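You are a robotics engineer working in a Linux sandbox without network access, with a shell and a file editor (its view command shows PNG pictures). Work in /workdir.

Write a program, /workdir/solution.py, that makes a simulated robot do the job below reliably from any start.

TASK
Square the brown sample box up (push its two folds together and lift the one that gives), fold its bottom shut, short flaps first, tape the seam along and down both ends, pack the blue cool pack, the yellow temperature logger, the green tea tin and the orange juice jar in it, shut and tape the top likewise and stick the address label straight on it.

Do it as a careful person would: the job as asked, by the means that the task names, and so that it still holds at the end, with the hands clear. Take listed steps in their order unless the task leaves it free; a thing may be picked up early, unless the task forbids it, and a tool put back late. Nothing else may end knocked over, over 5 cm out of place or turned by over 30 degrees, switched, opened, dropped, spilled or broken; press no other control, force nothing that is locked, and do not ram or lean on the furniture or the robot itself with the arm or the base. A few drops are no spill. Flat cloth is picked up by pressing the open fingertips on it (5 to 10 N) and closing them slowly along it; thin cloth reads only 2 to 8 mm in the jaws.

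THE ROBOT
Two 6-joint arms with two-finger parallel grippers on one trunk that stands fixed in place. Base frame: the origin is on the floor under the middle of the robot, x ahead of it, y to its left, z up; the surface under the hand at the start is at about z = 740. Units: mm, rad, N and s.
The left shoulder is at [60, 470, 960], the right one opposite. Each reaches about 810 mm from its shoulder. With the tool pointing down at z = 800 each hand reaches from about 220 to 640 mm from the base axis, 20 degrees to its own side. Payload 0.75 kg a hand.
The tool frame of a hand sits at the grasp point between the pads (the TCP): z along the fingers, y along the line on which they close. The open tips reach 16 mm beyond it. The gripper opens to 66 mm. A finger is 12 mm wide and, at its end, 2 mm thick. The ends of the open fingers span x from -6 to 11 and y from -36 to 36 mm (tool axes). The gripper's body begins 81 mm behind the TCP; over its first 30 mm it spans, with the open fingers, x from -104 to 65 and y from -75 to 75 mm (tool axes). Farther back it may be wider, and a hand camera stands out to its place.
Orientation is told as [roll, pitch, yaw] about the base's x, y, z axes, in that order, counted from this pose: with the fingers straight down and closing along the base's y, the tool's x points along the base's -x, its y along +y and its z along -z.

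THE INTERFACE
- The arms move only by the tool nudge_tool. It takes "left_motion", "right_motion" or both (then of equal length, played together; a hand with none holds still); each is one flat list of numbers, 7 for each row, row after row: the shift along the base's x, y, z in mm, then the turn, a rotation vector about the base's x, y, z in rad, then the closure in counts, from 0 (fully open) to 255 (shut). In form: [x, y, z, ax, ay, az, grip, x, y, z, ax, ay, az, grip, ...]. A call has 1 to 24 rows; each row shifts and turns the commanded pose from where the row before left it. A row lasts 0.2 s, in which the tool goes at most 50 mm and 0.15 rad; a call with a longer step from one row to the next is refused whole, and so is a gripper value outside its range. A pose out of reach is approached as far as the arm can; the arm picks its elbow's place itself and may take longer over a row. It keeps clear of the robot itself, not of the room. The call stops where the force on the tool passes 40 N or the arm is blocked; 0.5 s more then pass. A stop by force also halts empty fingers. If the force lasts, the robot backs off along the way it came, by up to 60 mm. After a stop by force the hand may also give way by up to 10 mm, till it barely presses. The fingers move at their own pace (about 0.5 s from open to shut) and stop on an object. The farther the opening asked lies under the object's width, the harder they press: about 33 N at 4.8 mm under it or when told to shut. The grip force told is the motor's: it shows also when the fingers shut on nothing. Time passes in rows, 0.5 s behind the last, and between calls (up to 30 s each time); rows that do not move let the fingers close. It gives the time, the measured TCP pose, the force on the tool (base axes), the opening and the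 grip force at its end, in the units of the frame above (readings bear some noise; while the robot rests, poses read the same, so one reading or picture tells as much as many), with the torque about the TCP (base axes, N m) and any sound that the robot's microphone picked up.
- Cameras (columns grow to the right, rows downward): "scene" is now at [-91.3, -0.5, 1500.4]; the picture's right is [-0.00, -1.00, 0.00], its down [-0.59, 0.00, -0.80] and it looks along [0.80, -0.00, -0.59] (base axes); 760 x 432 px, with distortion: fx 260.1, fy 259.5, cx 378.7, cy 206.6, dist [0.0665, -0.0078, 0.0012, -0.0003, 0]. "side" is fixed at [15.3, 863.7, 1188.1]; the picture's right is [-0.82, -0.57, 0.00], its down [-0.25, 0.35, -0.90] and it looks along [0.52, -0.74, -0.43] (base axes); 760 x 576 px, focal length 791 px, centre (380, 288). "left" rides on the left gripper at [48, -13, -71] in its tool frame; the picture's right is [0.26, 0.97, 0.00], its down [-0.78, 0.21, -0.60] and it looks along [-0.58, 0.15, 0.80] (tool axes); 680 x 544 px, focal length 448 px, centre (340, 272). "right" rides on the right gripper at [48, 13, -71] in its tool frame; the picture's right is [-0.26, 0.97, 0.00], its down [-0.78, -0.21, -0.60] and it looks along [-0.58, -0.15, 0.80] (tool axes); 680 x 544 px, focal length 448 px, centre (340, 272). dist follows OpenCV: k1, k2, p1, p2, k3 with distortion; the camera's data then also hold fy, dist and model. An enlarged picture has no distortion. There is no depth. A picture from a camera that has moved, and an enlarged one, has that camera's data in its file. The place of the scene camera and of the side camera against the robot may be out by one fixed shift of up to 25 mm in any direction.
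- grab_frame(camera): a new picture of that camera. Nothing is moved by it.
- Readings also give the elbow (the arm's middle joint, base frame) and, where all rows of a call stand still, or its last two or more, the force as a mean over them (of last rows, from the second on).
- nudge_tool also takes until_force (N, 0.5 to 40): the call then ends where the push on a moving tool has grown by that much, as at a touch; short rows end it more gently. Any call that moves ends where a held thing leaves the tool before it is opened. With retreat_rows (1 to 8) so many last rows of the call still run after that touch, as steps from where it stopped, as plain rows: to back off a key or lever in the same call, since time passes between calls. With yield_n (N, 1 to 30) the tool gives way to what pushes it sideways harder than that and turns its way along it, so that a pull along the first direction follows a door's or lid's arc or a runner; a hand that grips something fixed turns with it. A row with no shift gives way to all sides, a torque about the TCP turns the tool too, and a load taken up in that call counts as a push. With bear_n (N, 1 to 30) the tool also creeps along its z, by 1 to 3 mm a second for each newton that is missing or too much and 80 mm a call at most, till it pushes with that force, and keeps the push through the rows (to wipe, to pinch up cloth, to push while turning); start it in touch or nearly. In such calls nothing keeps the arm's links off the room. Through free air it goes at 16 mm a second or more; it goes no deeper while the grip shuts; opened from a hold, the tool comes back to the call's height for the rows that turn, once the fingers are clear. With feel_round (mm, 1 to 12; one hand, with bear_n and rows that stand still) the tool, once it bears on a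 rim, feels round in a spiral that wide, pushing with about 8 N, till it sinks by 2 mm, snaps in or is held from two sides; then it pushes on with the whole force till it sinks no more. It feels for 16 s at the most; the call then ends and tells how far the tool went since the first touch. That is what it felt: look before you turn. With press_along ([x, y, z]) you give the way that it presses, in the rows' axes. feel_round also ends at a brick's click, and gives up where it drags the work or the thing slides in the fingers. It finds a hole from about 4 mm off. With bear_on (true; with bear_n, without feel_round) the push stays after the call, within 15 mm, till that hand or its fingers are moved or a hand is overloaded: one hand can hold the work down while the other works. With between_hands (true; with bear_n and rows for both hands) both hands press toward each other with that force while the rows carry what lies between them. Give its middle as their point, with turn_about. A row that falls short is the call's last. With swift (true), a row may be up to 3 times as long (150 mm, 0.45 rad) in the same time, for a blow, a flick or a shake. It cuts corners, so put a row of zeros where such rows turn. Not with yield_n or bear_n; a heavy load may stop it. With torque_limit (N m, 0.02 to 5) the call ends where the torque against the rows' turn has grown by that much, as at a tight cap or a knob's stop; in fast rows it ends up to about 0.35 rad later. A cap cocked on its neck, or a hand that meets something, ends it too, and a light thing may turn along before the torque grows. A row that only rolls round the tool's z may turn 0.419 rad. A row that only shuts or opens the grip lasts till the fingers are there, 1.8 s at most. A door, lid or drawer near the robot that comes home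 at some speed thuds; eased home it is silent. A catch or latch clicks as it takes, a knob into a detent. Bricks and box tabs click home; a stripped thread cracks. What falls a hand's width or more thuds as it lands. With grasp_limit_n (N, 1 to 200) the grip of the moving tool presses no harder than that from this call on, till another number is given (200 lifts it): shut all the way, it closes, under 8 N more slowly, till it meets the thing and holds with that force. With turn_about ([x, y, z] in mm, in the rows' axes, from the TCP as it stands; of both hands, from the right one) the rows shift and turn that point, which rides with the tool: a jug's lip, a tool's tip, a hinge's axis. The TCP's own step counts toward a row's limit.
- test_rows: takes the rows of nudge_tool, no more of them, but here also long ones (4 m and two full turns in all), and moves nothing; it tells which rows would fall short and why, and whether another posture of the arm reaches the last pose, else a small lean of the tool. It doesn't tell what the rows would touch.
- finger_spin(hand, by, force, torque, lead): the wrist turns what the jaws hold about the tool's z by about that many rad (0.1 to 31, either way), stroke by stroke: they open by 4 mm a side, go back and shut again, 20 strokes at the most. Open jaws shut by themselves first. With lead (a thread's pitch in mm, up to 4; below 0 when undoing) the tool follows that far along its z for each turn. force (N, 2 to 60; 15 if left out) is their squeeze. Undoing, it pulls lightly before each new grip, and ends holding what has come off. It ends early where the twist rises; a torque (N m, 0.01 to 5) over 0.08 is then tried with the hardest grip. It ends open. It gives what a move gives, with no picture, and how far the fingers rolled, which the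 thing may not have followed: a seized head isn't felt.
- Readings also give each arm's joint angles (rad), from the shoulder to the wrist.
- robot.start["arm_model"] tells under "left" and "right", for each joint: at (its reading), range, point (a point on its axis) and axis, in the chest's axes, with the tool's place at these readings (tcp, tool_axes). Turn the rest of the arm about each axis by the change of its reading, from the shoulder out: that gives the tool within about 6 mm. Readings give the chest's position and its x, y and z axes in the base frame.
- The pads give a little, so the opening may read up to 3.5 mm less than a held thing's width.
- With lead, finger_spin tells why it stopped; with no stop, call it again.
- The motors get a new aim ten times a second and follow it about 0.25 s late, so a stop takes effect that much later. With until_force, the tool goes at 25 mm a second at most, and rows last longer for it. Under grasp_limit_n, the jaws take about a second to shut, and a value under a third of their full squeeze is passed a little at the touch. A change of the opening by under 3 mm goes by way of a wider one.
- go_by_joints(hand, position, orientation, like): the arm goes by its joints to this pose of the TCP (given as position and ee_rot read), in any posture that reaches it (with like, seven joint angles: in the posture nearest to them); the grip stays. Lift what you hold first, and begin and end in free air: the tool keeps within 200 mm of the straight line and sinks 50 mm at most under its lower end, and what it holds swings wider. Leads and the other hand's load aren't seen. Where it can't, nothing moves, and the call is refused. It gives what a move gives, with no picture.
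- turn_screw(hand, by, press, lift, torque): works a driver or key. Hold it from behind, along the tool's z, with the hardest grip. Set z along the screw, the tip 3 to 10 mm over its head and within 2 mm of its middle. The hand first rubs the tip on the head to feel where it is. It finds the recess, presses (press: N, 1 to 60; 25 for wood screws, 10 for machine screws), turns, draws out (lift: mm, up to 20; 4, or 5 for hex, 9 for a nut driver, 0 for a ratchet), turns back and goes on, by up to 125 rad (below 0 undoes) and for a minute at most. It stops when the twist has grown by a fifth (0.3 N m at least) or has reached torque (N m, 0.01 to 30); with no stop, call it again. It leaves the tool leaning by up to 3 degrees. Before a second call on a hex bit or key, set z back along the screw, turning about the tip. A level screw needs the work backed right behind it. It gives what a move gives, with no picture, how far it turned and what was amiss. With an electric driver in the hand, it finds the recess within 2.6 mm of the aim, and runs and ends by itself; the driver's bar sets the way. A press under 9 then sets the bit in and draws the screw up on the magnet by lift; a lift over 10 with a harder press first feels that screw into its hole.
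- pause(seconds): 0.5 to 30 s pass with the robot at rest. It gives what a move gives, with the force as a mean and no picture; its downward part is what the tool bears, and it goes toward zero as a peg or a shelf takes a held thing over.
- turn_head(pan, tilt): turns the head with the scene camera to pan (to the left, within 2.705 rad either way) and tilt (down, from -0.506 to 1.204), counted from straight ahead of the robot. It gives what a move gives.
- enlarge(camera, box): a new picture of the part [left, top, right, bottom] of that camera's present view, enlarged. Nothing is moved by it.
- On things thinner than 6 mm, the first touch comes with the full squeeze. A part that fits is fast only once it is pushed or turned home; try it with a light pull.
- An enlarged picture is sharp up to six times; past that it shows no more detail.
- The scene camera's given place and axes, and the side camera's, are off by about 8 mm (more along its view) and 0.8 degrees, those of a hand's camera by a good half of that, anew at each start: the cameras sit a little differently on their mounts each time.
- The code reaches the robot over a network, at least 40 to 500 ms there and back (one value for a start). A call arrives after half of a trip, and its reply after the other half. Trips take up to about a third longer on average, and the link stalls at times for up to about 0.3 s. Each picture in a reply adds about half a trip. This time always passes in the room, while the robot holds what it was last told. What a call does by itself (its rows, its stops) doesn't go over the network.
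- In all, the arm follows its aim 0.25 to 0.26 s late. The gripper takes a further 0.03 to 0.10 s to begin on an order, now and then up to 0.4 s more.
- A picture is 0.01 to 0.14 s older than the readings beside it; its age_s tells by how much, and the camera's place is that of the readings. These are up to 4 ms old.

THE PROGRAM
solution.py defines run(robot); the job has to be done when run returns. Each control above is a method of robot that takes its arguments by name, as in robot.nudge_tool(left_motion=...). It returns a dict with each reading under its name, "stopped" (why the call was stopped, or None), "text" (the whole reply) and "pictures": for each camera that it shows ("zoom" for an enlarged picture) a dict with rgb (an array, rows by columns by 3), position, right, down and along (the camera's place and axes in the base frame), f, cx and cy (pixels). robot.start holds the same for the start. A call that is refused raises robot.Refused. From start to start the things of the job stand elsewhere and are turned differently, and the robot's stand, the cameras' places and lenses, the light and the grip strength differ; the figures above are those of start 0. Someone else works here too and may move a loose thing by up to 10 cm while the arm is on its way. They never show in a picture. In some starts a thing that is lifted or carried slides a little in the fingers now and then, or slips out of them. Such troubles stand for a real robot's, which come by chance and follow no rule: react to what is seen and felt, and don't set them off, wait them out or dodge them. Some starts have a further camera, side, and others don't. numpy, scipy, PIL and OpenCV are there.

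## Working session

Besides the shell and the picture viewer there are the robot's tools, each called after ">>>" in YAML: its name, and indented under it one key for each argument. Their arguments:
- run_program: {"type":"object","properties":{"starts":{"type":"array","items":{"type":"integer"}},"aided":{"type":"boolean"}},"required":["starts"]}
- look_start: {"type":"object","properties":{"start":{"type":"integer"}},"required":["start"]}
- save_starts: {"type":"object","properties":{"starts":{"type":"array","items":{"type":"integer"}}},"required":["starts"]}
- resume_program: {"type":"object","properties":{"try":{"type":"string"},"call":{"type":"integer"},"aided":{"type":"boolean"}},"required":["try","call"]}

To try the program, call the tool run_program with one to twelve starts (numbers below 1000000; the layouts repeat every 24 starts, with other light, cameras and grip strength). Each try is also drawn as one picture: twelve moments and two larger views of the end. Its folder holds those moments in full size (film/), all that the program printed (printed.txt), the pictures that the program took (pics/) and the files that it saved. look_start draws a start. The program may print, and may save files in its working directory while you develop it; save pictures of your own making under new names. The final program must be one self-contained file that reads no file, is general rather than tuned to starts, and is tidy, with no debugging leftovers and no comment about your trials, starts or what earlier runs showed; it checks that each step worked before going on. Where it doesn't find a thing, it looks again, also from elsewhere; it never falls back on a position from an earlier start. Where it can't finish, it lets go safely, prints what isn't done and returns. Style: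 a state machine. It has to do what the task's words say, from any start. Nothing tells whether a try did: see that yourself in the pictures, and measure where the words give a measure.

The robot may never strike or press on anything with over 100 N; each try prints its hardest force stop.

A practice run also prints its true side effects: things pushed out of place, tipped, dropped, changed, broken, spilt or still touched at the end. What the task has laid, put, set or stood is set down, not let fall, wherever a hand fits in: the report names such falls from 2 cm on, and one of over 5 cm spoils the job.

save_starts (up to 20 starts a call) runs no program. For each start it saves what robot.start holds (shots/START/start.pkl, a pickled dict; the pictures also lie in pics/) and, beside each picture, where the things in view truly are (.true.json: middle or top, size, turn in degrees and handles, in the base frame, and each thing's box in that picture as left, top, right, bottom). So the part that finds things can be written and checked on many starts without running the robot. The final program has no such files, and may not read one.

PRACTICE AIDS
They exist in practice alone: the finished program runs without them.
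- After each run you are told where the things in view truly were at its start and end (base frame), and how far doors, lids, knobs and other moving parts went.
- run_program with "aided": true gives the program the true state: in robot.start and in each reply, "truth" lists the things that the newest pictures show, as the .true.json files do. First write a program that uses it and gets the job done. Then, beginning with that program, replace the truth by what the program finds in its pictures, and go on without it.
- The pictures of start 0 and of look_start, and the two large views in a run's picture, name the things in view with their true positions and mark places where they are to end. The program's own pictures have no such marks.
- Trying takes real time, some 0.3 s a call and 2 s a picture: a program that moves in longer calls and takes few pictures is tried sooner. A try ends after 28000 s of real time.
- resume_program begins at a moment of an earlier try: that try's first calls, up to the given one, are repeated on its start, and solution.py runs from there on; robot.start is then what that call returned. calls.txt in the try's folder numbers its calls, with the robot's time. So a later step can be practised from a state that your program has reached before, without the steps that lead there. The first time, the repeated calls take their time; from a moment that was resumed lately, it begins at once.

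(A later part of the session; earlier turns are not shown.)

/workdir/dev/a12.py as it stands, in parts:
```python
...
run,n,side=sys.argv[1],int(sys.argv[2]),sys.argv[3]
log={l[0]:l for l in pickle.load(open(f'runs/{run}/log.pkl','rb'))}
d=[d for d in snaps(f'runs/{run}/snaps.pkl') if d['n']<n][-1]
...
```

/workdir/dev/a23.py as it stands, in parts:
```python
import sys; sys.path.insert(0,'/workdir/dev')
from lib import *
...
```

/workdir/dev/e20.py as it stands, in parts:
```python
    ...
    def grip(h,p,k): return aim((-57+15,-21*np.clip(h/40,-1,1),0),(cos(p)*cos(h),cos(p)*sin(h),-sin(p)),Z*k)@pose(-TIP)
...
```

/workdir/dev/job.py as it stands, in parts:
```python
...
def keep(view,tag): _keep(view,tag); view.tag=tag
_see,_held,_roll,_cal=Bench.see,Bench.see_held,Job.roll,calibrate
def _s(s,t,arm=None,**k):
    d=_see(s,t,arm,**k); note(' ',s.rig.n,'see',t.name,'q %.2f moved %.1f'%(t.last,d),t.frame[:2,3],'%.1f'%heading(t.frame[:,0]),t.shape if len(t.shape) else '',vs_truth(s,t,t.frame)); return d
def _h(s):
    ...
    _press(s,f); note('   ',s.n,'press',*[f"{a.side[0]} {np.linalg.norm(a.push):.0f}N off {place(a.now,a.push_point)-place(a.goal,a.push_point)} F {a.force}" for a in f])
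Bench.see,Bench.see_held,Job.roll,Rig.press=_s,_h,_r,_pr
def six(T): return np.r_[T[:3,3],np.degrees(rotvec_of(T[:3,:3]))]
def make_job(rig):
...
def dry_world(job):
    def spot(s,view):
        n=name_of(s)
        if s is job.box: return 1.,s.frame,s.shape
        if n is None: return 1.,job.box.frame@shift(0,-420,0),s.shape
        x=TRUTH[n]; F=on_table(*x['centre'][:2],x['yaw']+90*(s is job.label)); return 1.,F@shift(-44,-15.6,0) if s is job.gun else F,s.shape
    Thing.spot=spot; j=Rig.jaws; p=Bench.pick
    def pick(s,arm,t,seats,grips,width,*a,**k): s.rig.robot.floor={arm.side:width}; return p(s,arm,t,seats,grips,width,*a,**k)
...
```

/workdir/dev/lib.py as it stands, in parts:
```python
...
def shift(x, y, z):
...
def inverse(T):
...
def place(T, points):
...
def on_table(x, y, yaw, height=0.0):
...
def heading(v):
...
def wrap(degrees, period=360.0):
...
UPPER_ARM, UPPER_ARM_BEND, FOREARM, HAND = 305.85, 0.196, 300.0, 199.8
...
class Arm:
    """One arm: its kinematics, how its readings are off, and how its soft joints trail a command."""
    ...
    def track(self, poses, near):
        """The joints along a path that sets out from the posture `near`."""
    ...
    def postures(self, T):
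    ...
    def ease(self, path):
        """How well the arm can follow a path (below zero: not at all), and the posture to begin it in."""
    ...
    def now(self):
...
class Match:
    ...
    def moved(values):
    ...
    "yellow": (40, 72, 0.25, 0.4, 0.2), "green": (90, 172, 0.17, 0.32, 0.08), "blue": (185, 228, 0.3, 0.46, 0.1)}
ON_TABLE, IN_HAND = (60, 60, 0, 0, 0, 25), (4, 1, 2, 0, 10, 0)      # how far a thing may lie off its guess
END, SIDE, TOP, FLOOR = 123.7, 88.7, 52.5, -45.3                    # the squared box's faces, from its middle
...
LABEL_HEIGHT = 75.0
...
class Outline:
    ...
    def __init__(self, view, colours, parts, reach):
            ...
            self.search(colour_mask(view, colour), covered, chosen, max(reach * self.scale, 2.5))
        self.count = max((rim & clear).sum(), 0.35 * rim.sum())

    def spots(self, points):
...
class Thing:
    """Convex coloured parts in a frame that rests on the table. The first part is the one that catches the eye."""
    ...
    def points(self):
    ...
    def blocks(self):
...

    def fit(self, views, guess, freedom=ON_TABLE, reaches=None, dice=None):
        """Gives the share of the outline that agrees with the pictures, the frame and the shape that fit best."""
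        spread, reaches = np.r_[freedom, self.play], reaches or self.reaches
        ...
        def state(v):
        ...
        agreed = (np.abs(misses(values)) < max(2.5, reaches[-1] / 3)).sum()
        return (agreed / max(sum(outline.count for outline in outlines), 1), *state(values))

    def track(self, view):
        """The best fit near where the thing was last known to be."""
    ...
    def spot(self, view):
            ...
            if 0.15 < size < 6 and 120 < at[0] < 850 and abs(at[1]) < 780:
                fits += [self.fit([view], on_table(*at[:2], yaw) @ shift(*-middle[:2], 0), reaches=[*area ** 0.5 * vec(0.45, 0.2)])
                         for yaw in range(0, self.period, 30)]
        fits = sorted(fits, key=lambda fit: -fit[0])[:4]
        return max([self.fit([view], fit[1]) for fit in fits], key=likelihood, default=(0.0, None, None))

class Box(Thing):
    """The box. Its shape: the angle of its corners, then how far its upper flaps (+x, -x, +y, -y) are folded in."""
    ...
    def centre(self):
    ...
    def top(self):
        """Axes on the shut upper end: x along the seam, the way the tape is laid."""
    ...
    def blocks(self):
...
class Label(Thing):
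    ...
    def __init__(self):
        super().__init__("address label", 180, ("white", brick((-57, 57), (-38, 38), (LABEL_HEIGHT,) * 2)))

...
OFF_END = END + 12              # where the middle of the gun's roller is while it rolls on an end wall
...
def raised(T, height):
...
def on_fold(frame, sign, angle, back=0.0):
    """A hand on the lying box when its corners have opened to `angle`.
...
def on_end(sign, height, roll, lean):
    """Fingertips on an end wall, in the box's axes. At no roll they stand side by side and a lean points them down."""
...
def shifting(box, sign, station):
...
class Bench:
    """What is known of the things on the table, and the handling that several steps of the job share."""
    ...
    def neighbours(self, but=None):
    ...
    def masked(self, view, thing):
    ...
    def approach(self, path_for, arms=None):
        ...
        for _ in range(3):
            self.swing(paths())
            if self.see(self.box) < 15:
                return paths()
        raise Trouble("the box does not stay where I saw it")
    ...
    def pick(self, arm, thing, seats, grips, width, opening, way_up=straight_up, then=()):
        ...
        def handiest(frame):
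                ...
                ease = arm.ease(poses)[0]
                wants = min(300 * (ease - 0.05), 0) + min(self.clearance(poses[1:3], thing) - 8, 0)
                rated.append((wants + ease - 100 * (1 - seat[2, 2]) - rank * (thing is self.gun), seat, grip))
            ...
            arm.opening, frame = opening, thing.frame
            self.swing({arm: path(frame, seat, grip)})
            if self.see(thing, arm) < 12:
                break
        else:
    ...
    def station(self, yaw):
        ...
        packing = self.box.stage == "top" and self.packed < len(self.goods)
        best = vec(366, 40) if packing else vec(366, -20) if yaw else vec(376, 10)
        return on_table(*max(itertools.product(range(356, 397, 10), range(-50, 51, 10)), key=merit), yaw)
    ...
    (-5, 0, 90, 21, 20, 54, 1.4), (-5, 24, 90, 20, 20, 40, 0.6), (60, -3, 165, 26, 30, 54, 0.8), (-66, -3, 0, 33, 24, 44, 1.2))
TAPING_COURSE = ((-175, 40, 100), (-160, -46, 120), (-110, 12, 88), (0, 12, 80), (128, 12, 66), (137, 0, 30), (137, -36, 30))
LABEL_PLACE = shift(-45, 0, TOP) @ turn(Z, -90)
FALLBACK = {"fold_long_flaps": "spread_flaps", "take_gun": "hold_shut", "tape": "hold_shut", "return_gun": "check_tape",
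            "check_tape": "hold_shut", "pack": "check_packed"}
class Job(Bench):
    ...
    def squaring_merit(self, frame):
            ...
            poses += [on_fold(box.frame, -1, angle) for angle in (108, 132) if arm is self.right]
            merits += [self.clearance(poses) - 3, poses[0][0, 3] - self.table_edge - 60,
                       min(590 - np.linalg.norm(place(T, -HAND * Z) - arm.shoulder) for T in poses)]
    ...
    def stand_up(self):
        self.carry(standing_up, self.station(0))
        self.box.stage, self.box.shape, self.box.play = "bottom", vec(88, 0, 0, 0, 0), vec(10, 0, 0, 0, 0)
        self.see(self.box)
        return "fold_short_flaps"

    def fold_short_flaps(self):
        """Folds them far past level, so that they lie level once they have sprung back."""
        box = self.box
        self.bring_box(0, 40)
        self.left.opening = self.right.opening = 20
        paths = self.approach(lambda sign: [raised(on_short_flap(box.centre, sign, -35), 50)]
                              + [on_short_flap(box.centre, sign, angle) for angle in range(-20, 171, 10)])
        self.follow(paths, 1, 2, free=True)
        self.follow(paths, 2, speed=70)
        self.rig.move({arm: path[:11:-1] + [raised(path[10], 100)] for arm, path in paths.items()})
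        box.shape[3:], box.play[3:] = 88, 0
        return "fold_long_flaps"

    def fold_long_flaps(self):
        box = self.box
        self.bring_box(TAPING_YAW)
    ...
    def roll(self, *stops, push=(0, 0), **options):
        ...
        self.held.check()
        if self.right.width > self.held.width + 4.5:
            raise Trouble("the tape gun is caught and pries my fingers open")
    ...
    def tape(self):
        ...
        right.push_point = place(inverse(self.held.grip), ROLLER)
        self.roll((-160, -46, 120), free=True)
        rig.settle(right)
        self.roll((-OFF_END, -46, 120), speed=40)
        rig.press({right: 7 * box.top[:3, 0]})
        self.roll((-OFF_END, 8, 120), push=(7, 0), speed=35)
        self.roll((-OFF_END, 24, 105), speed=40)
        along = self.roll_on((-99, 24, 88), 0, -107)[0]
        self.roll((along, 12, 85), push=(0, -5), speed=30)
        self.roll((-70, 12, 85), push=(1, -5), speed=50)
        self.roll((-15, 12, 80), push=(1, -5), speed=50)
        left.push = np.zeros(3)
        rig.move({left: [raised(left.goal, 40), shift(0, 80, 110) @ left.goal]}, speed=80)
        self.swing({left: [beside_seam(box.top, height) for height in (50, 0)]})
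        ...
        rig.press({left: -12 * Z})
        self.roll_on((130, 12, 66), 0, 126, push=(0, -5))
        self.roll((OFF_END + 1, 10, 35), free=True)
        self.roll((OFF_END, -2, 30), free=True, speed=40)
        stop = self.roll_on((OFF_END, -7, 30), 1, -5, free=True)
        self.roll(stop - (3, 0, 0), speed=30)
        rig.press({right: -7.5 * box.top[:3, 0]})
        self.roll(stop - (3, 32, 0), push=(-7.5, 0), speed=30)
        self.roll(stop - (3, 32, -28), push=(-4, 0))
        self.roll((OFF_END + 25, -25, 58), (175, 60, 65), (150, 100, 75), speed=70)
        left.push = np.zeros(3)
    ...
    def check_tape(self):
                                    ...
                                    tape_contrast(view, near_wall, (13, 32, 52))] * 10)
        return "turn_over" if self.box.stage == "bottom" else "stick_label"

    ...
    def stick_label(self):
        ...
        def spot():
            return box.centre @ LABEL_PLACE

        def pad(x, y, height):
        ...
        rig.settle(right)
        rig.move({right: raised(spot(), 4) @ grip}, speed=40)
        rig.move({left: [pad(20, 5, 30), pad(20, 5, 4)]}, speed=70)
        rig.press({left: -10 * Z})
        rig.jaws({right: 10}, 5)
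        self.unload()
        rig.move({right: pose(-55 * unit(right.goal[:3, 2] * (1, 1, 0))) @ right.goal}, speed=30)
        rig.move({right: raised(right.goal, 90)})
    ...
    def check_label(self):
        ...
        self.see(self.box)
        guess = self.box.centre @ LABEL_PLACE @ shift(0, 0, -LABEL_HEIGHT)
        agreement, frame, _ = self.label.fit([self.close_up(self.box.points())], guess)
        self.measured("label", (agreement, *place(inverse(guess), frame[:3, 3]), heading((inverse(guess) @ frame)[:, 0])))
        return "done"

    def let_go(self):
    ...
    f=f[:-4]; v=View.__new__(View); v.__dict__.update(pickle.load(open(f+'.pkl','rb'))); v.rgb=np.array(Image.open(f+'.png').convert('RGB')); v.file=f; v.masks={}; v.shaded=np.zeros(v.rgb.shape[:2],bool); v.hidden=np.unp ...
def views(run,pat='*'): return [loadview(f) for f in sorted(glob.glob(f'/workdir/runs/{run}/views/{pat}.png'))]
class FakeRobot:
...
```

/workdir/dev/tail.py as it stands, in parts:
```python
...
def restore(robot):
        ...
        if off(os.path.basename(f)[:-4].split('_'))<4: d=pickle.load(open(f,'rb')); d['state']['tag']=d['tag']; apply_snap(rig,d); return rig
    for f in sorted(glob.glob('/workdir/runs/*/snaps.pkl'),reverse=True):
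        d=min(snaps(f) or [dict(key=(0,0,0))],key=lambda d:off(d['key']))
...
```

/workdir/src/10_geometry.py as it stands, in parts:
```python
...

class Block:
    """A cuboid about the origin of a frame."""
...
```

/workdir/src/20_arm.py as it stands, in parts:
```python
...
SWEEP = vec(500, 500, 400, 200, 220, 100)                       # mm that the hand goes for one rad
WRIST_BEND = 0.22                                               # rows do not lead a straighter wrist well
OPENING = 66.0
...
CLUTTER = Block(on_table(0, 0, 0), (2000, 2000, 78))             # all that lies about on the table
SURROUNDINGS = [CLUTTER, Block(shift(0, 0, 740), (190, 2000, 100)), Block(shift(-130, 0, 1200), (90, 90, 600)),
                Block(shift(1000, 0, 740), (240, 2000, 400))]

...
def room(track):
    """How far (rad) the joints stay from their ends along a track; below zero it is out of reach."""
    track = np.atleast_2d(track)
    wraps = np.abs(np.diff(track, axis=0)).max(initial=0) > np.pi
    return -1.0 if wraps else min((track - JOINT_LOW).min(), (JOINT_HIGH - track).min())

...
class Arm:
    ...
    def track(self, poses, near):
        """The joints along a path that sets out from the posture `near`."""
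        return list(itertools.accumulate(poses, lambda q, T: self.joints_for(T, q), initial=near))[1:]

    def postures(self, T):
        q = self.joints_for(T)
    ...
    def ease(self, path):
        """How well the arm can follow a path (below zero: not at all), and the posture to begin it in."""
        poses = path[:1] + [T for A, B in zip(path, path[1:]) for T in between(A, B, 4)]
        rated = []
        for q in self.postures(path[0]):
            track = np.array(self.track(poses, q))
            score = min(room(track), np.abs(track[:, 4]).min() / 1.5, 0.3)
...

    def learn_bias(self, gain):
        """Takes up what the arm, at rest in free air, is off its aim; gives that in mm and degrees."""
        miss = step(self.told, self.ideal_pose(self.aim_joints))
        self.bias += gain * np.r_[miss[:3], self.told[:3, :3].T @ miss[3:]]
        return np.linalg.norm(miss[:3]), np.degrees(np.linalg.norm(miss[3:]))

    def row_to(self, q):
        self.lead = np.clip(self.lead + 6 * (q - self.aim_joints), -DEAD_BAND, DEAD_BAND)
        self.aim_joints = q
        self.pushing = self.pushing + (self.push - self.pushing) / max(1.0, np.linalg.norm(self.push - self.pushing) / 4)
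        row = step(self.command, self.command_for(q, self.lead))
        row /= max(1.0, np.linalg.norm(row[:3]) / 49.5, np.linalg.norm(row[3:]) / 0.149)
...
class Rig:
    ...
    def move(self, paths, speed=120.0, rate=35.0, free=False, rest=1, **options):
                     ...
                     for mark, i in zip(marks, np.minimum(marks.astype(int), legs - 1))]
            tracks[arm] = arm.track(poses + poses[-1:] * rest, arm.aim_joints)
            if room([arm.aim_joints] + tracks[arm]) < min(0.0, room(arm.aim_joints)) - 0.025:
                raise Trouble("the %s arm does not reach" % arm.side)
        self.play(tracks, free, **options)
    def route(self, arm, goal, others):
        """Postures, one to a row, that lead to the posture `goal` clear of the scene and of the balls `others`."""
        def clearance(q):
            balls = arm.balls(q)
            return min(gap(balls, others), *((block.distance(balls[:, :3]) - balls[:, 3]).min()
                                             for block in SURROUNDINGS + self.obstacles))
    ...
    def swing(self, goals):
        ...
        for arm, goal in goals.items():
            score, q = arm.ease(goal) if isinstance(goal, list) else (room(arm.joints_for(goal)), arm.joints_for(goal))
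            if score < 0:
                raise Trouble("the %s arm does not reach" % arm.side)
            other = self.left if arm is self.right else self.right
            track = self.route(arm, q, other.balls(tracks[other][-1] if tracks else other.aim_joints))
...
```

```bash
cd /workdir && cat > ts <<'E'
#!/bin/bash
# ts run_start : start wall moments
r=${1/_/_start}
for n in $(grep "roll \[-135.7  -46" runs/$r/notes.txt | awk '{print $1}'); do ./gp $1 $n $((n+6)) | sed -E 's/grip.*yaw/yaw/; s/tilt //; s/\.( |\])/\1/g; s/ +/ /g'; done
E
chmod +x ts; ./ts 050_4; ./ts 050_8;  ./ts 050_5; python3 mont.py v/m.png 4 360 runs/050_start4/views/0189_right.png runs/050_start4/views/0470_right.png runs/050_start8/views/0197_right.png runs/050_start8/views/0477_right.png
```

```text
150 yaw 1 90 read [-140 -2 -52] true [-141 -1 -55] w 22.0 
151 yaw 5 90 read [-131 -4 -49] true [-141 -5 -61] w 22.3 
152 yaw 5 90 read [-128 -4 3] true [-140 -4 -10] w 22.5 
153 yaw 2 90 read [-136 -2 20] true [-140 -4 14] w 21.6 
154 yaw 1 91 read [-99 -3 21] true [-105 -4 17] w 21.6 
155 yaw 0 91 read [-100 -3 18] true [-104 -3 14] w 21.6 rip
156 yaw 0 91 read [-68 -4 18] true [-73 -4 14] w 21.6 rip
429 yaw 1 90 read [-138 2 -55] true [-140 2 -56] w 21.3 
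430 yaw 4 90 read [-128 -1 -52] true [-138 -3 -61] w 22.5 rip
431 yaw 7 90 read [-123 -1 0] true [-139 -2 -14] w 22.9 snap, rip
432 yaw 2 90 read [-132 -0 18] true [-137 -5 14] w 22.2 
433 yaw 1 91 read [-95 0 18] true [-101 -2 14] w 22.2 
434 yaw 0 91 read [-96 -3 16] true [-99 -2 15] w 22.2 snap, rip
435 yaw 1 90 read [-65 -3 16] true [-70 1 15] w 22.2 rip
159 yaw -0 89 read [-139 -0 -53] true [-140 1 -52] w 21.7 
160 yaw 3 89 read [-130 -2 -49] true [-139 -1 -56] w 22.5 
161 yaw 5 89 read [-126 -2 4] true [-139 -2 -8] w 22.9 rip
162 yaw 1 90 read [-132 -2 20] true [-135 -5 17] w 21.6 
163 yaw 1 90 read [-93 -1 21] true [-97 -2 19] w 21.6 
164 yaw 0 90 read [-97 -1 15] true [-100 1 14] w 21.6 rip
165 yaw -0 90 read [-63 -1 15] true [-64 -2 14] w 21.6 rip
436 yaw -0 89 read [-138 3 -54] true [-139 2 -54] w 22.0 
437 yaw 3 90 read [-131 -0 -52] true [-140 -0 -58] w 22.4 rip
438 yaw 5 90 read [-126 -1 1] true [-140 -2 -10] w 22.8 snap, rip
439 yaw 1 90 read [-132 1 18] true [-135 -2 15] w 22.0 
440 yaw 0 90 read [-93 1 18] true [-95 -2 16] w 22.0 
441 yaw -1 90 read [-96 -3 15] true [-95 -0 15] w 21.9 rip
442 yaw -1 90 read [-63 -2 15] true [-62 2 15] w 21.9 rip
158 yaw 0 90 read [-142 0 -54] true [-141 -2 -61] w 21.8 
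159 yaw 4 90 read [-134 0 -51] true [-141 -4 -67] w 22.1 
160 yaw 5 90 read [-130 -0 1] true [-139 -4 -17] w 22.4 rip
161 yaw 2 90 read [-136 0 17] true [-141 -4 5] w 21.6 
162 yaw 1 91 read [-97 -2 25] true [-104 -6 15] w 21.6 rip
163 yaw -0 92 read [-99 -3 24] true [-101 -5 14] w 21.6 
164 yaw 0 92 read [-67 -2 24] true [-71 -2 14] w 21.6 rip
```

View /workdir/v/m.png

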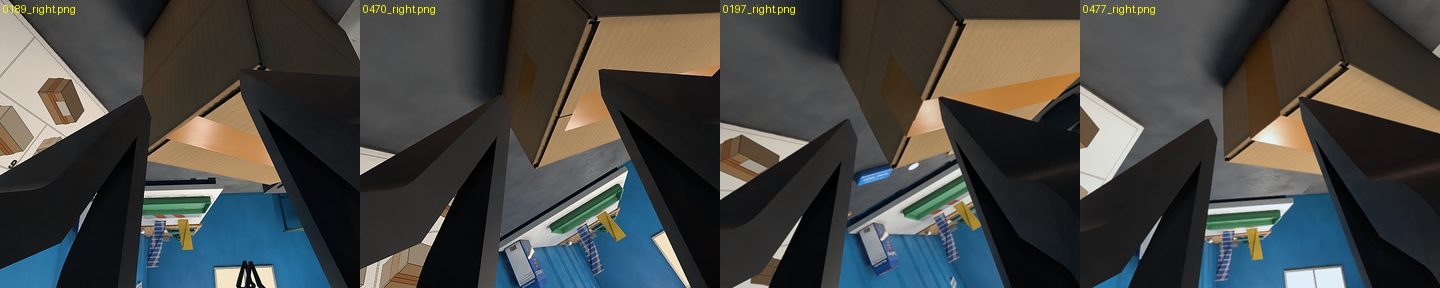

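```bash
cd /workdir && cat > lb <<'E'
#!/usr/bin/env python3
# lb run_start : label truth in the frame of its place while it is stuck on
import sys,pickle,glob
sys.path.insert(0,'/workdir/dev')
import lib
from lib import *
r=glob.glob('/workdir/runs/'+sys.argv[1].replace('_','_start'))[0]
class U(pickle.Unpickler):
    def persistent_load(s,n): return getattr(lib,n)
S={d['n']:d for d in U(open(r+'/snaps.pkl','rb')).load()}; last=''
for n,name,k,rep,pics in pickle.load(open(r+'/log.pkl','rb')):
    T={t['name']:t for t in rep.get('truth',[])}
    if n in S and S[n]['state']['state']=='stick_label' and 'address label' in T:
        d=S[n]['state']; t=T['address label']; a=Arm.__new__(Arm); a.__dict__.update(S[n]['arms'][1]); I=inverse(d['box'].centre@LABEL_PLACE); G=I@d['gauge']
        c=place(G,t['centre']); H=d['held'] and I@a.now@inverse(d['held'].grip)@shift(0,0,LABEL_HEIGHT)
        o='%s yaw %.0f tilt %d'%(c.round().astype(int),wrap(t['yaw']+heading(G[:,0]),90),t['tilt'])
        if o!=last: print(n,o,'' if H is None else '| hand %s %.1f'%(H[:3,3].round().astype(int),wrap(heading(H[:,0]),90)))
        last=o
E
chmod +x lb; ./lb 050_8 | tail -n +2; ./lb 050_4 | tail -n +4; ./lg 050_1 50 53 b | cut -c1-170; python3 - <<'E'
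import sys; sys.path.insert(0,'/workdir/dev')
from lib import *
st=pickle.load(open('/workdir/shots/3/start.pkl','rb')); L=Arm('left',st)
b=Box(); b.stage='bottom'; b.frame=on_table(397,10,0)
for s in((396,-20),(396,10),(386,-20),(376,-20)):
    H=shifting(b,1,on_table(*s,58)); B,h=H[-1]; P=[raised(H[0][0]@shift(0,40,0)@h,60),*(B@h for B,h in H),raised(B@shift(0,40,0)@h,60)]
    print(s,[int(np.linalg.norm(place(T,-HAND*Z)-L.shoulder)) for T in P],round(L.ease(P)[0],2),[np.array(L.track(P,q))[[0,-2,-1]].round(2).tolist() for q in L.postures(P[0])[:1]])
E
```

```text
484 [ 269 -366  -21] yaw -26 tilt 0 
485 [ 262 -414   68] yaw -14 tilt 48 | hand [ 254 -395  101] -25.8
487 [ 263 -415   69] yaw -14 tilt 49 | hand [ 255 -396  102] -25.8
488 [160  39  89] yaw 44 tilt 45 | hand [164  55 121] 34.1
490 [-14 -10  85] yaw 12 tilt 47 | hand [  0   1 116] -0.2
492 [-13 -11  55] yaw 12 tilt 45 | hand [-1  0 84] 0.3
493 [-14 -12  53] yaw 13 tilt 49 | hand [-1  1 85] 0.2
494 [-14 -14  52] yaw 13 tilt 49 | hand [ 0  0 84] 0.1
497 [-1 -4 17] yaw 2 tilt 11 | hand [ 0 -1 19] -0.0
498 [-2 -3 16] yaw 5 tilt 14 | hand [ 1 -2 18] -0.1
500 [ 1 -5 13] yaw 5 tilt 0 | hand [ 3 -3 15] -0.1
501 [-4 -7  3] yaw 5 tilt 0 
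506 [-5 -6  1] yaw 5 tilt 0 
507 [-5 -6  0] yaw 5 tilt 0 
480 [ 352 -296   73] yaw 31 tilt 47 | hand [ 348 -280  102] 24.5
481 [118   5  81] yaw 28 tilt 47 | hand [121  22 110] 19.0
483 [ -4 -17  85] yaw 7 tilt 47 | hand [  1   0 114] -0.2
485 [ -4 -17  58] yaw 8 tilt 48 | hand [ 0  0 87] 0.2
487 [ -5 -19  57] yaw 7 tilt 48 | hand [-1 -2 85] 0.1
488 [ -6 -20  56] yaw 8 tilt 48 | hand [-2 -2 84] 0.3
489 [ -6 -18  58] yaw 7 tilt 47 | hand [-1 -1 86] 0.2
490 [ 5 -1 13] yaw -3 tilt 7 | hand [ 0  5 12] -0.1
491 [ 5 -2 13] yaw -2 tilt 8 | hand [ 0  4 11] -0.1
493 [ 5 -4 10] yaw -2 tilt 5 | hand [ 2  3 11] -0.6
494 [ 3 -5  4] yaw -2 tilt 5 
495 [ 3 -5  3] yaw -2 tilt 5 
499 [ 3 -5  0] yaw -2 tilt 0 
50 93 l tip [-21.   65.5  12.8] off [-1.1  0.   1.8] r[-0.4  0.1  0.2] F[-4.   0.9 13.2] w49 q4 0.61 | r tip [ -20.1 -234.3   13.1] off [-0.4  0.6  2.1] r[ 0.3 -0.3  0.2]
51 95 l tip [-21.2  65.4  11.6] off [-1.3 -0.1  0.6] r[-0.3 -0.1  0.2] F[-4.3  5.7 17.7] w50 q4 0.60 | r tip [ -19.7 -234.3   13.8] off [0.  0.8 2.8] r[ 0.2 -0.4  0.3] F[
52 96 l tip [-6.7 64.  13.2] off [ 0.7 -2.9  2.2] r[-0.3 -0.1  0.1] F[ 2.1 -5.   1.7] w50 q4 0.57 | r tip [ -30.9 -234.6   13.1] off [ 5.2 -1.2  2.1] r[ 0.4 -0.6 -0.4] F[
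53 98 l tip [-6.3 64.5 13.3] off [ 0.9 -2.4  2.3] r[-0.4 -0.3 -0.4] F[ 2.6 -5.3 -1.9] w50 q4 0.56 | r tip [ -33.  -233.3   13.3] off [ 2.9 -0.7  2.3] r[ 0.3 -0.4 -0.3] F[
(396, -20) [525, 528, 531, 454, 391, 360, 356, 342] 0.03 [[[0.41, 0.57, 1.24, 0.68, 1.77, 2.13], [0.89, 0.19, 2.08, 1.22, 0.45, 2.61], [0.93, -0.04, 2.14, 0.93, 0.51, 2.97]]]
(396, 10) [525, 528, 531, 449, 379, 339, 334, 321] 0.1 [[[0.41, 0.57, 1.24, 0.68, 1.77, 2.13], [0.83, 0.13, 2.17, 1.26, 0.49, 2.52], [0.87, -0.11, 2.22, 0.96, 0.54, 2.89]]]
(386, -20) [525, 528, 531, 451, 386, 355, 350, 336] 0.01 [[[0.41, 0.57, 1.24, 0.68, 1.77, 2.13], [0.91, 0.18, 2.1, 1.24, 0.44, 2.61], [0.96, -0.05, 2.16, 0.92, 0.48, 2.99]]]
(376, -20) [525, 528, 531, 448, 381, 349, 344, 331] -0.02 [[[0.41, 0.57, 1.24, 0.68, 1.77, 2.13], [0.94, 0.16, 2.13, 1.26, 0.42, 2.6], [0.99, -0.07, 2.18, 0.91, 0.46, 3.02]]]
```

```bash
cd /workdir && python3 - <<'E'
from ed import *
redef(20,'learn_bias','''
    def learn_bias(self, gain):
        """Takes up what the arm, at rest in free air, is off its aim."""
        miss = step(self.told, self.ideal_pose(self.aim_joints))
        self.bias += gain * np.r_[miss[:3], self.told[:3, :3].T @ miss[3:]]
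        self.lead_by(gain * (self.aim_joints - self.ideal_joints(self.told, self.aim_joints)))

    def lead_by(self, change):
        """Joints that are to move are sent ahead by what their friction holds back."""
        self.lead = np.clip(self.lead + 6 * change, -DEAD_BAND, DEAD_BAND)
''')
sub(20,"        self.lead = np.clip(self.lead + 6 * (q - self.aim_joints), -DEAD_BAND, DEAD_BAND)\n","        self.lead_by(q - self.aim_joints)\n",
'''    track = np.atleast_2d(track)
    wraps = np.abs(np.diff(track, axis=0)).max(initial=0) > np.pi
    return -1.0 if wraps else min(''','''    return min(''',
'''        return list(itertools.accumulate(poses, lambda q, T: self.joints_for(T, q), initial=near))[1:]''',
'''        return np.unwrap(list(itertools.accumulate(poses, lambda q, T: self.joints_for(T, q), initial=near)), axis=0)[1:]''',
"track = np.array(self.track(poses, q))","track = self.track(poses, q)",
'''            tracks[arm] = arm.track(poses + poses[-1:] * rest, arm.aim_joints)
            if room([arm.aim_joints] + tracks[arm]) < min(0.0, room(arm.aim_joints)) - 0.025:
''','''            track = arm.track(poses + poses[-1:] * rest, arm.aim_joints)
            tracks[arm] = np.clip(track, JOINT_LOW - 0.02, JOINT_HIGH + 0.02)
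            if (np.abs(track - tracks[arm]) > SHORTFALL).any():
''',
"WRIST_BEND = 0.22 ","SHORTFALL = vec(0.01, 0.015, 0.1, 0.06, 0.04, 0.2)              # by so much a joint may fall short at its end\nWRIST_BEND = 0.22 ",
"SURROUNDINGS = [CLUTTER, Block(shift(0, 0, 740), (190, 2000, 100)), Block(shift(-130, 0, 1200), (90, 90, 600)),\n                Block(shift(1000, 0, 740), (240, 2000, 400))]",
"BASE_PLATE = Block(shift(0, 0, 740), (190, 2000, 100))\nSURROUNDINGS = [CLUTTER, BASE_PLATE, Block(shift(-130, 0, 1200), (90, 90, 600)), Block(shift(1000, 0, 740), (240, 2000, 400))]")
sub(50,"        self.count = max((rim & clear).sum(), 0.35 * rim.sum())\n","        self.seen, self.unseen = (rim & clear).sum(), (rim & ~clear).sum()\n",
"reaches=None, dice=None):\n        \"\"\"Gives the share of the outline that agrees with the pictures, the frame and the shape that fit best.\"\"\"",
"reaches=None, dice=None, doubt=0.0):\n        \"\"\"Gives the share of the outline that agrees with the pictures, the frame and the shape that fit best.\n\n        Of the hidden outline, the share `doubt` counts as not agreeing.\n        \"\"\"",
"        return (agreed / max(sum(outline.count for outline in outlines), 1), *state(values))",
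"        seen, unseen = np.sum([(outline.seen, outline.unseen) for outline in outlines], axis=0)\n        return (agreed / max(seen + doubt * unseen, 0.35 * (seen + unseen), 1), *state(values))",
"vec(0.45, 0.2)])\n","vec(0.45, 0.2)], doubt=0.4)\n","[self.fit([view], fit[1]) for fit in fits]","[self.fit([view], fit[1], doubt=0.4) for fit in fits]")
redef(60,'see','''
    def glance(self, thing, arm=None):
        """Measures a thing near where it was, with a hand's camera or else the head's; gives whether it is there."""
        if arm and self.accept(thing, thing.track(self.masked(self.rig.hand_view(arm), thing))):
            return True
        return self.accept(thing, thing.track(self.masked(self.close_up(thing.points()), thing)))

    def search(self, thing):
        for view in self.search_views():
            if self.accept(thing, thing.spot(self.masked(view, thing))):
                self.glance(thing)
                return
        raise Trouble("I cannot find the " + thing.name)

    def see(self, thing):
        if thing.frame is None or not self.glance(thing):
            self.search(thing)

    def finds_in_place(self, thing, goals, arm=None):
        """Brings hands to their goals and measures a thing again; gives whether it has stayed where it was."""
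        before = thing.points()
        self.swing(goals)
        if not self.glance(thing, arm):
            self.search(thing)
            self.swing(goals)
        return cdist(thing.points(), before).min(1).max() < 30
''')
redef(60,'clearance','''
    def clearance(self, poses, blocks):
        """How far a hand at these poses stays from some blocks."""
        centres = np.vstack([place(T, HAND_BALLS[:, :3]) for T in poses])
        radii = np.tile(HAND_BALLS[:, 3], len(poses))
        return min(((block.distance(centres) - radii).min() for block in blocks), default=100.0)
''')
sub(60,'''            self.swing(paths())
            if self.see(self.box) < 15:
''','''            if self.finds_in_place(self.box, paths()):
''','''            self.swing({arm: path(frame, seat, grip)})
            if self.see(thing, arm) < 12:
''','''            if self.finds_in_place(thing, {arm: path(frame, seat, grip)}, arm):
''',"        before = thing.points()\n        self.swing(goals)","        before = thing.frame\n        self.swing(goals)",
"        return cdist(thing.points(), before).min(1).max() < 30","        moved = inverse(before) @ thing.frame\n        return np.linalg.norm(moved[:3, 3]) + abs(wrap(heading(moved[:, 0]), thing.period)) * thing.period / 360 < 15",
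"self.clearance(poses[1:3], thing)","self.clearance(poses[1:3], self.neighbours(thing))",
"merits += [self.clearance(poses) - 3, poses[0][0, 3] - self.table_edge - 60,","merits += [self.clearance(poses, self.neighbours()) - 3, 2 * (self.clearance(poses, [BASE_PLATE]) - 15),\n                       poses[0][0, 3] - self.table_edge - 60,",
"vec(366, -20) if yaw","vec(366, -10) if yaw",
'''        self.roll((-160, -46, 120), free=True)
        rig.settle(right)
        self.roll((-OFF_END, -46, 120), speed=40)
        rig.press({right: 7 * box.top[:3, 0]})
        self.roll((-OFF_END, 8, 120), push=(7, 0), speed=35)
        self.roll((-OFF_END, 24, 105), speed=40)
        along = self.roll_on((-99, 24, 88), 0, -107)[0]
''','''        self.roll((-160, -42, 120), free=True)
        rig.settle(right, within=2.5)
        self.roll((-OFF_END, -42, 130), speed=40)
        rig.heard.clear()
        for force in (6, 7.5, 9):
            rig.press({right: force * box.top[:3, 0]})
            if any("rip" in sound for sound in rig.heard):              # the tape has taken
                break
        rig.press({right: (force + 3) * box.top[:3, 0]})
        self.roll((-OFF_END, 10, 125), push=(force + 3, 0), speed=35)
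        self.roll((-OFF_END, 24, 105), speed=40)
        along = self.roll_on((-103, 24, 88), 0, -109)[0]
''',"(-160, -46, 120), (-110","(-160, -42, 120), (-136, -42, 130), (-110",
'''        self.roll((-15, 12, 80), push=(1, -5), speed=50)
''','''        self.roll((-15, 12, 80), push=(1, -5), speed=50)
        self.held.grip = shift(14 - self.roller()[1], 0, 0) @ self.held.grip    # the box's top tells where the roller is
''',
'''        self.roll_on((130, 12, 66), 0, 126, push=(0, -5))
        self.roll((OFF_END + 1, 10, 35), free=True)
        self.roll((OFF_END, -2, 30), free=True, speed=40)
        stop = self.roll_on((OFF_END, -7, 30), 1, -5, free=True)
        self.roll(stop - (3, 0, 0), speed=30)
        rig.press({right: -7.5 * box.top[:3, 0]})
        self.roll(stop - (3, 32, 0), push=(-7.5, 0), speed=30)
        self.roll(stop - (3, 32, -28), push=(-4, 0))
''','''        self.roll_on((128, 12, 66), 0, 122, push=(0, -5))
        self.roll((OFF_END + 5, 12, 35), free=True)
        height = self.roll_on((OFF_END + 5, -6, 30), 1, -3, free=True)[1]
        self.roll((OFF_END - 3, height, 30), speed=30)
        rig.press({right: -7.5 * box.top[:3, 0]})
        self.roll((OFF_END - 3, height - 30, 30), push=(-7.5, 0), speed=30)
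        self.roll((OFF_END - 3, height - 30, 58), push=(-4, 0))
''',"self.held.width + 4.5","self.held.width + 5.5",
'''        rig.move({right: raised(spot(), 4) @ grip}, speed=40)
''','''        rig.move({right: raised(spot(), 4) @ grip}, speed=40)
        for _ in range(3):                          # only its far corner sticks so far, so it can still be turned
            agreement, skew, frame = self.see_label(5)
            if agreement > 0.4 and abs(skew) > 1.2:
                rig.move({right: turn(Z, -skew, place(frame, (57, 38, 0))) @ right.goal}, speed=20)
''',"            return box.centre @ LABEL_PLACE\n","            return box.centre @ LABEL_PLACE @ shift(0, 6, 0)          # it lands a little short\n",
'''        guess = self.box.centre @ LABEL_PLACE @ shift(0, 0, -LABEL_HEIGHT)
        agreement, frame, _ = self.label.fit([self.close_up(self.box.points())], guess)
        self.measured("label", (agreement, *place(inverse(guess), frame[:3, 3]), heading((inverse(guess) @ frame)[:, 0])))
        return "done"
''','''        self.see_label()
        return "done"

    def see_label(self, height=0.0):
        """The label on the box: how well it is seen, by how many degrees it is askew, and its frame."""
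        guess = self.box.centre @ LABEL_PLACE @ shift(0, 0, height - LABEL_HEIGHT)
        agreement, frame, _ = self.label.fit([self.close_up(self.box.points(), 0)], guess)
        self.measured("label", (agreement, *place(inverse(guess), frame[:3, 3]), heading((inverse(guess) @ frame)[:, 0])))
        return agreement, heading((inverse(guess) @ frame)[:, 0]), frame
''','''FALLBACK = {"fold_long_flaps": "spread_flaps", ''','''FALLBACK = {"square_up": "check_stance", "stand_up": "check_stance", "fold_long_flaps": "fold_short_flaps",
            ''','''vec(88, 0, 0, 0, 0), vec(10, 0, 0, 0, 0)
        self.see(self.box)
        return "fold_short_flaps"
''','''vec(88, 0, 0, 0, 0), vec(10, 0, 0, 0, 0)
        return "check_stance"

    def check_stance(self):
        """Sees whether the open box lies flat, lies square or stands, and goes on from there."""
        box, fits = self.box, []
        self.hands_away()
        view = self.masked(self.close_up(box.points(), 150), box)
        for box.stage in ("lying", "bottom"):
            box.shape, box.play = vec(88, 0, 0, 0, 0), vec(10 if box.stage == "bottom" else 20, 0, 0, 0, 0)
            fits.append((box.spot(view), box.stage, box.play))
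        self.measured("stance", [fit[0][0] for fit in fits])
        fit, box.stage, box.play = max(fits, key=lambda stance: stance[0][0])
        if not self.accept(box, fit):
            self.search(box)
        if box.stage == "bottom":
            return "fold_short_flaps"
        return "stand_up" if box.shape[0] > 73 else "square_up" if box.shape[0] > 20 else "make_room"
''','''        self.see(self.box)
        start, outline =''','''        self.box.shape[0], self.box.play[0] = 2, 0
        self.see(self.box)
        start, outline =''')
sub(50,"(4, 1, 2, 0, 10, 0)","(2, 1, 2, 0, 10, 0)")
sub('dev/job.py',"_see,_held,_roll,_cal=Bench.see,","_see,_held,_roll,_cal=Bench.glance,","Bench.see,Bench.see_held,Job.roll,Rig.press=","Bench.glance,Bench.see_held,Job.roll,Rig.press=","'q %.2f moved %.1f'%(t.last,d)","'q %.2f %s'%(t.last,'' if d else 'LOST')",
"        if s is job.box: return 1.,s.frame,s.shape","        if s is job.box: return .9+.1*(s.stage=='bottom'),s.frame,s.shape",
"    Thing.spot=spot;","""    c=Bench.carry; dice=np.random.default_rng()
    def carry(s,*a): c(s,*a); s.box.frame=s.box.frame@twist(dice.uniform(-1,1,6)*(9,9,0,0,0,3.5))@turn(Z,-1.2*s.packed*(a[1][1,0]>.5))
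    Bench.carry=carry; Box.spot=Thing.spot=spot;""")
E
./b dev/job.py && ./dryall
```

```text
(no output)
```

```bash
cd /workdir && cat dryall; python3 - <<'E'
import sys; sys.path.insert(0,'/workdir/dev')
from lib import *
for x,y,a in((309,134,16.6),(296,171,16)):
    F=on_table(x,y,a)@shift(0,0,0)
    print([round(Bench.clearance(None,[T],[BASE_PLATE])) for T in (on_fold(F,1,2,5),on_fold(F,1,42),raised(on_fold(F,1,2,5),100))])
E
sed -n '/== square_up/,/out of reach/p' runs/050_start1/notes.txt | head -8 | cut -c1-140
```

```text
#!/bin/bash
cd /workdir; export OMP_NUM_THREADS=1 OPENBLAS_NUM_THREADS=1; for i in ${@:-$(seq 0 23)}; do echo $i; done | xargs -P2 -I{} sh -c 'o=$(./dry.py {}); echo {} jumps $(echo "$o" | grep -c JUMP) $(echo "$o" | grep -v JUMP | cut -c1-250)' | sort -n | grep -v "dry ok" | head -${N:-8}
[-7, -5, 32]
[-17, -14, 24]
== square_up lying call 56 t 103 cpu 8
  60 see box q 0.90 moved 0.6 [308.7 134.5] 16.6 [2. 0. 0. 0. 0.] br[-4.7 87.2 -0.8] ba[  5.3 -82.7   0.7] le[  2.3 121.7  -0.9] bw=178 lw=2
    68 press l 19N off [ 12.8 -19.1  13.8] F [-1.8  2.8  1.4] r 20N off [-16.3  26.6   4.7] F [-2.9 -3.7  0.6]
  74 see box q 0.90 moved 30.3 [298.3 168.2] 15.8 [2. 0. 0. 0. 0.] br[-4.7 86.5 -1.2] ba[  5.3 -82.6   0.9] le[  2.3 122.   -1. ] bw=178 lw=
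  76 see box q 0.89 moved 0.2 [298.4 168.3] 15.8 [2. 0. 0. 0. 0.] br[-4.7 86.5 -1.1] ba[  5.3 -82.6   0.9] le[  2.3 121.9  -0.9] bw=178 lw=2
  ! 77 ["left hand out of reach, approached as far as the arm can: row 7 (row 7: the arm would meet the robot's body; short by 6.0 mm and 0.
== square_up lying call 83 t 165 cpu 9
  85 see box q 0.89 moved 0.1 [298.4 168.2] 15.8 [2. 0. 0. 0. 0.] br[-4.7 86.5 -1.1] ba[  5.3 -82.5   0.8] le[  2.3 122.   -0.9] bw=178 lw=2
```

```bash
cd /workdir && sed -i 's/| grep -v "dry ok" |/| awk "!\/dry ok\/ || \/Trouble|EXC\/" |/' dryall && python3 - <<'E'
from ed import *
sub(60,"[BASE_PLATE]) - 15)","[BASE_PLATE]) - 8)")
E
./b dev/job.py && ./dryall
```

```text
2 jumps 1 Trouble in turn_over: the left arm does not reach EXC too many troubles ended in turn_over bottom call 154 dry ok 154 calls 286 s
7 jumps 0 Trouble in fold_long_flaps: the left arm does not reach EXC too many troubles ended in fold_short_flaps bottom call 61 dry ok 61 calls 104 s
10 jumps 0 Trouble in fold_long_flaps: the left arm does not reach EXC too many troubles ended in fold_short_flaps bottom call 61 dry ok 61 calls 103 s
13 jumps 0 Trouble in fold_long_flaps: the left arm does not reach EXC too many troubles ended in fold_short_flaps bottom call 53 dry ok 53 calls 91 s
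16 jumps 0 Trouble in fold_long_flaps: the left arm does not reach EXC too many troubles ended in fold_short_flaps bottom call 61 dry ok 61 calls 104 s
18 jumps 0 Trouble in fold_long_flaps: the left arm does not reach EXC too many troubles ended in fold_short_flaps bottom call 61 dry ok 61 calls 104 s
22 jumps 0 Trouble in fold_long_flaps: the left arm does not reach EXC too many troubles ended in fold_short_flaps bottom call 61 dry ok 61 calls 102 s
23 jumps 0 Trouble in fold_long_flaps: the left arm does not reach EXC too many troubles ended in fold_short_flaps bottom call 53 dry ok 53 calls 90 s
```

```bash
cd /workdir && cat > dev/a42.py <<'E'
from lib import *
st=pickle.load(open('/workdir/shots/3/start.pkl','rb')); L=Arm('left',st)
def test(roll,lean):
    out=[]; h=on_end(1,25,roll,lean)
    for stage in('bottom','top'):
      worst=(9,)
      for a,b in(((376,10,0),(356,-50,58)),((405,10,0),(396,-20,64)),((366,50,0),(356,40,64)),((400,-50,-4),(396,-50,58)),((376,10,0),(356,-10,64))):
        for f,t in((a,b),(b,a)):
            bx=Box(); bx.stage=stage; bx.frame=on_table(*f); H=[B for B,_ in shifting(bx,1,on_table(*t))]
            P=[raised(H[0]@shift(0,40,0)@h,60),*(B@h for B in H),raised(H[-1]@shift(0,40,0)@h,60)]
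            e,q=L.ease(P); tr=L.track(P,q); m=np.minimum(tr-JOINT_LOW,JOINT_HIGH-tr); worst=min(worst,(round(e,2),int(m.min(0).argmin()),round(m.min(),2),round(abs(tr[:,4]).min(),2),f))
      out.append(tuple(float(x) if isinstance(x,np.floating) else x for x in worst))
    B=place(h,HAND_BALLS[:,:3]*(1,.6,1)); return out,round((B[:,1]-END-HAND_BALLS[:,3])[HAND_BALLS[:,2]<-30].min())
for roll,lean in((220,-65),(205,-65),(190,-65),(205,-55),(190,-55),(220,-55),(180,-50)): print(roll,lean,*test(roll,lean))
E
cd dev && python3 a42.py
```

```text
220 -65 [(-0.06, 5, -0.06, 0.43, (396, -50, 58)), (0.1, 4, 0.21, 0.2, (356, -10, 64))] -19
205 -65 [(-0.87, 3, -0.85, 0.35, (356, -10, 64)), (-1.31, 3, -1.28, 0.08, (356, -10, 64))] -19
190 -65 [(-0.68, 3, -0.68, 0.58, (356, 40, 64)), (-0.9, 3, -0.9, 0.24, (356, 40, 64))] -19
205 -55 [(-1.17, 3, 0.38, 0.17, (356, 40, 64)), (-2.05, 3, -1.6, 0.06, (396, -50, 58))] 0
190 -55 [(-0.93, 3, -0.93, 0.32, (356, 40, 64)), (-1.64, 3, 0.5, 0.1, (356, 40, 64))] 0
220 -55 [(0.01, 4, 0.15, 0.08, (376, 10, 0)), (0.11, 4, 0.24, 0.24, (405, 10, 0))] 0
180 -50 [(-1.11, 3, -1.11, 0.28, (366, 50, 0)), (-1.61, 1, 0.73, 0.17, (376, 10, 0))] 9
```

```bash
cd /workdir && python3 - <<'E'
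from ed import *
sub(20,'''            track = arm.track(poses + poses[-1:] * rest, arm.aim_joints)
            tracks[arm] = np.clip(track, JOINT_LOW - 0.02, JOINT_HIGH + 0.02)
            if (np.abs(track - tracks[arm]) > SHORTFALL).any():
                raise Trouble("the %s arm does not reach" % arm.side)
''','''            tracks[arm] = arm.reach(poses + poses[-1:] * rest, arm.aim_joints)
''','''    def postures(self, T):''','''    def reach(self, poses, near):
        """The same within the joints' ranges."""
        track = self.track(poses, near)
        reached = np.clip(track, JOINT_LOW - 0.02, JOINT_HIGH + 0.02)
        if (np.abs(track - reached) > SHORTFALL).any():
            raise Trouble("the %s arm does not reach" % self.side)
        return reached

    def postures(self, T):''',
'''            score, q = arm.ease(goal) if isinstance(goal, list) else (room(arm.joints_for(goal)), arm.joints_for(goal))
            if score < 0:
                raise Trouble("the %s arm does not reach" % arm.side)
''','''            path, q = (goal, arm.ease(goal)[1]) if isinstance(goal, list) else ([goal], arm.joints_for(goal))
            q = arm.reach(finely(path), q)[0]
''','''        poses = path[:1] + [T for A, B in zip(path, path[1:]) for T in between(A, B, 4)]
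        rated = []
''','''        poses, rated = finely(path), []
''')
sub(10,'''class Block:''','''def finely(path):
    return path[:1] + [T for A, B in zip(path, path[1:]) for T in between(A, B, 4)]


class Block:''')
sub('dev/job.py',"def six(T)","""_reach=Arm.reach
def _re(s,poses,near):
    try: return _reach(s,poses,near)
    except Trouble:
        t=s.track(poses,near); m=np.minimum(t-JOINT_LOW,JOINT_HIGH-t)+SHORTFALL; i,j=np.unravel_index(m.argmin(),m.shape); b=STATE['box'].frame
        print('  q%d=%.2f at %d/%d'%(j,t[i,j],i,len(t)),'/'.join(f.name for f in traceback.extract_stack()[-6:-1]),b is not None and np.r_[b[:2,3],heading(b[:,0])].round()); raise
Arm.reach=_re
def six(T)""")
E
./b dev/job.py && ./dryall | cut -c1-170
```

```text
(no output)
```

```bash
cd /workdir && ./dry.py 2 | tail -2
```

```text
ended in done top call 445
dry ok 445 calls 796 s
```

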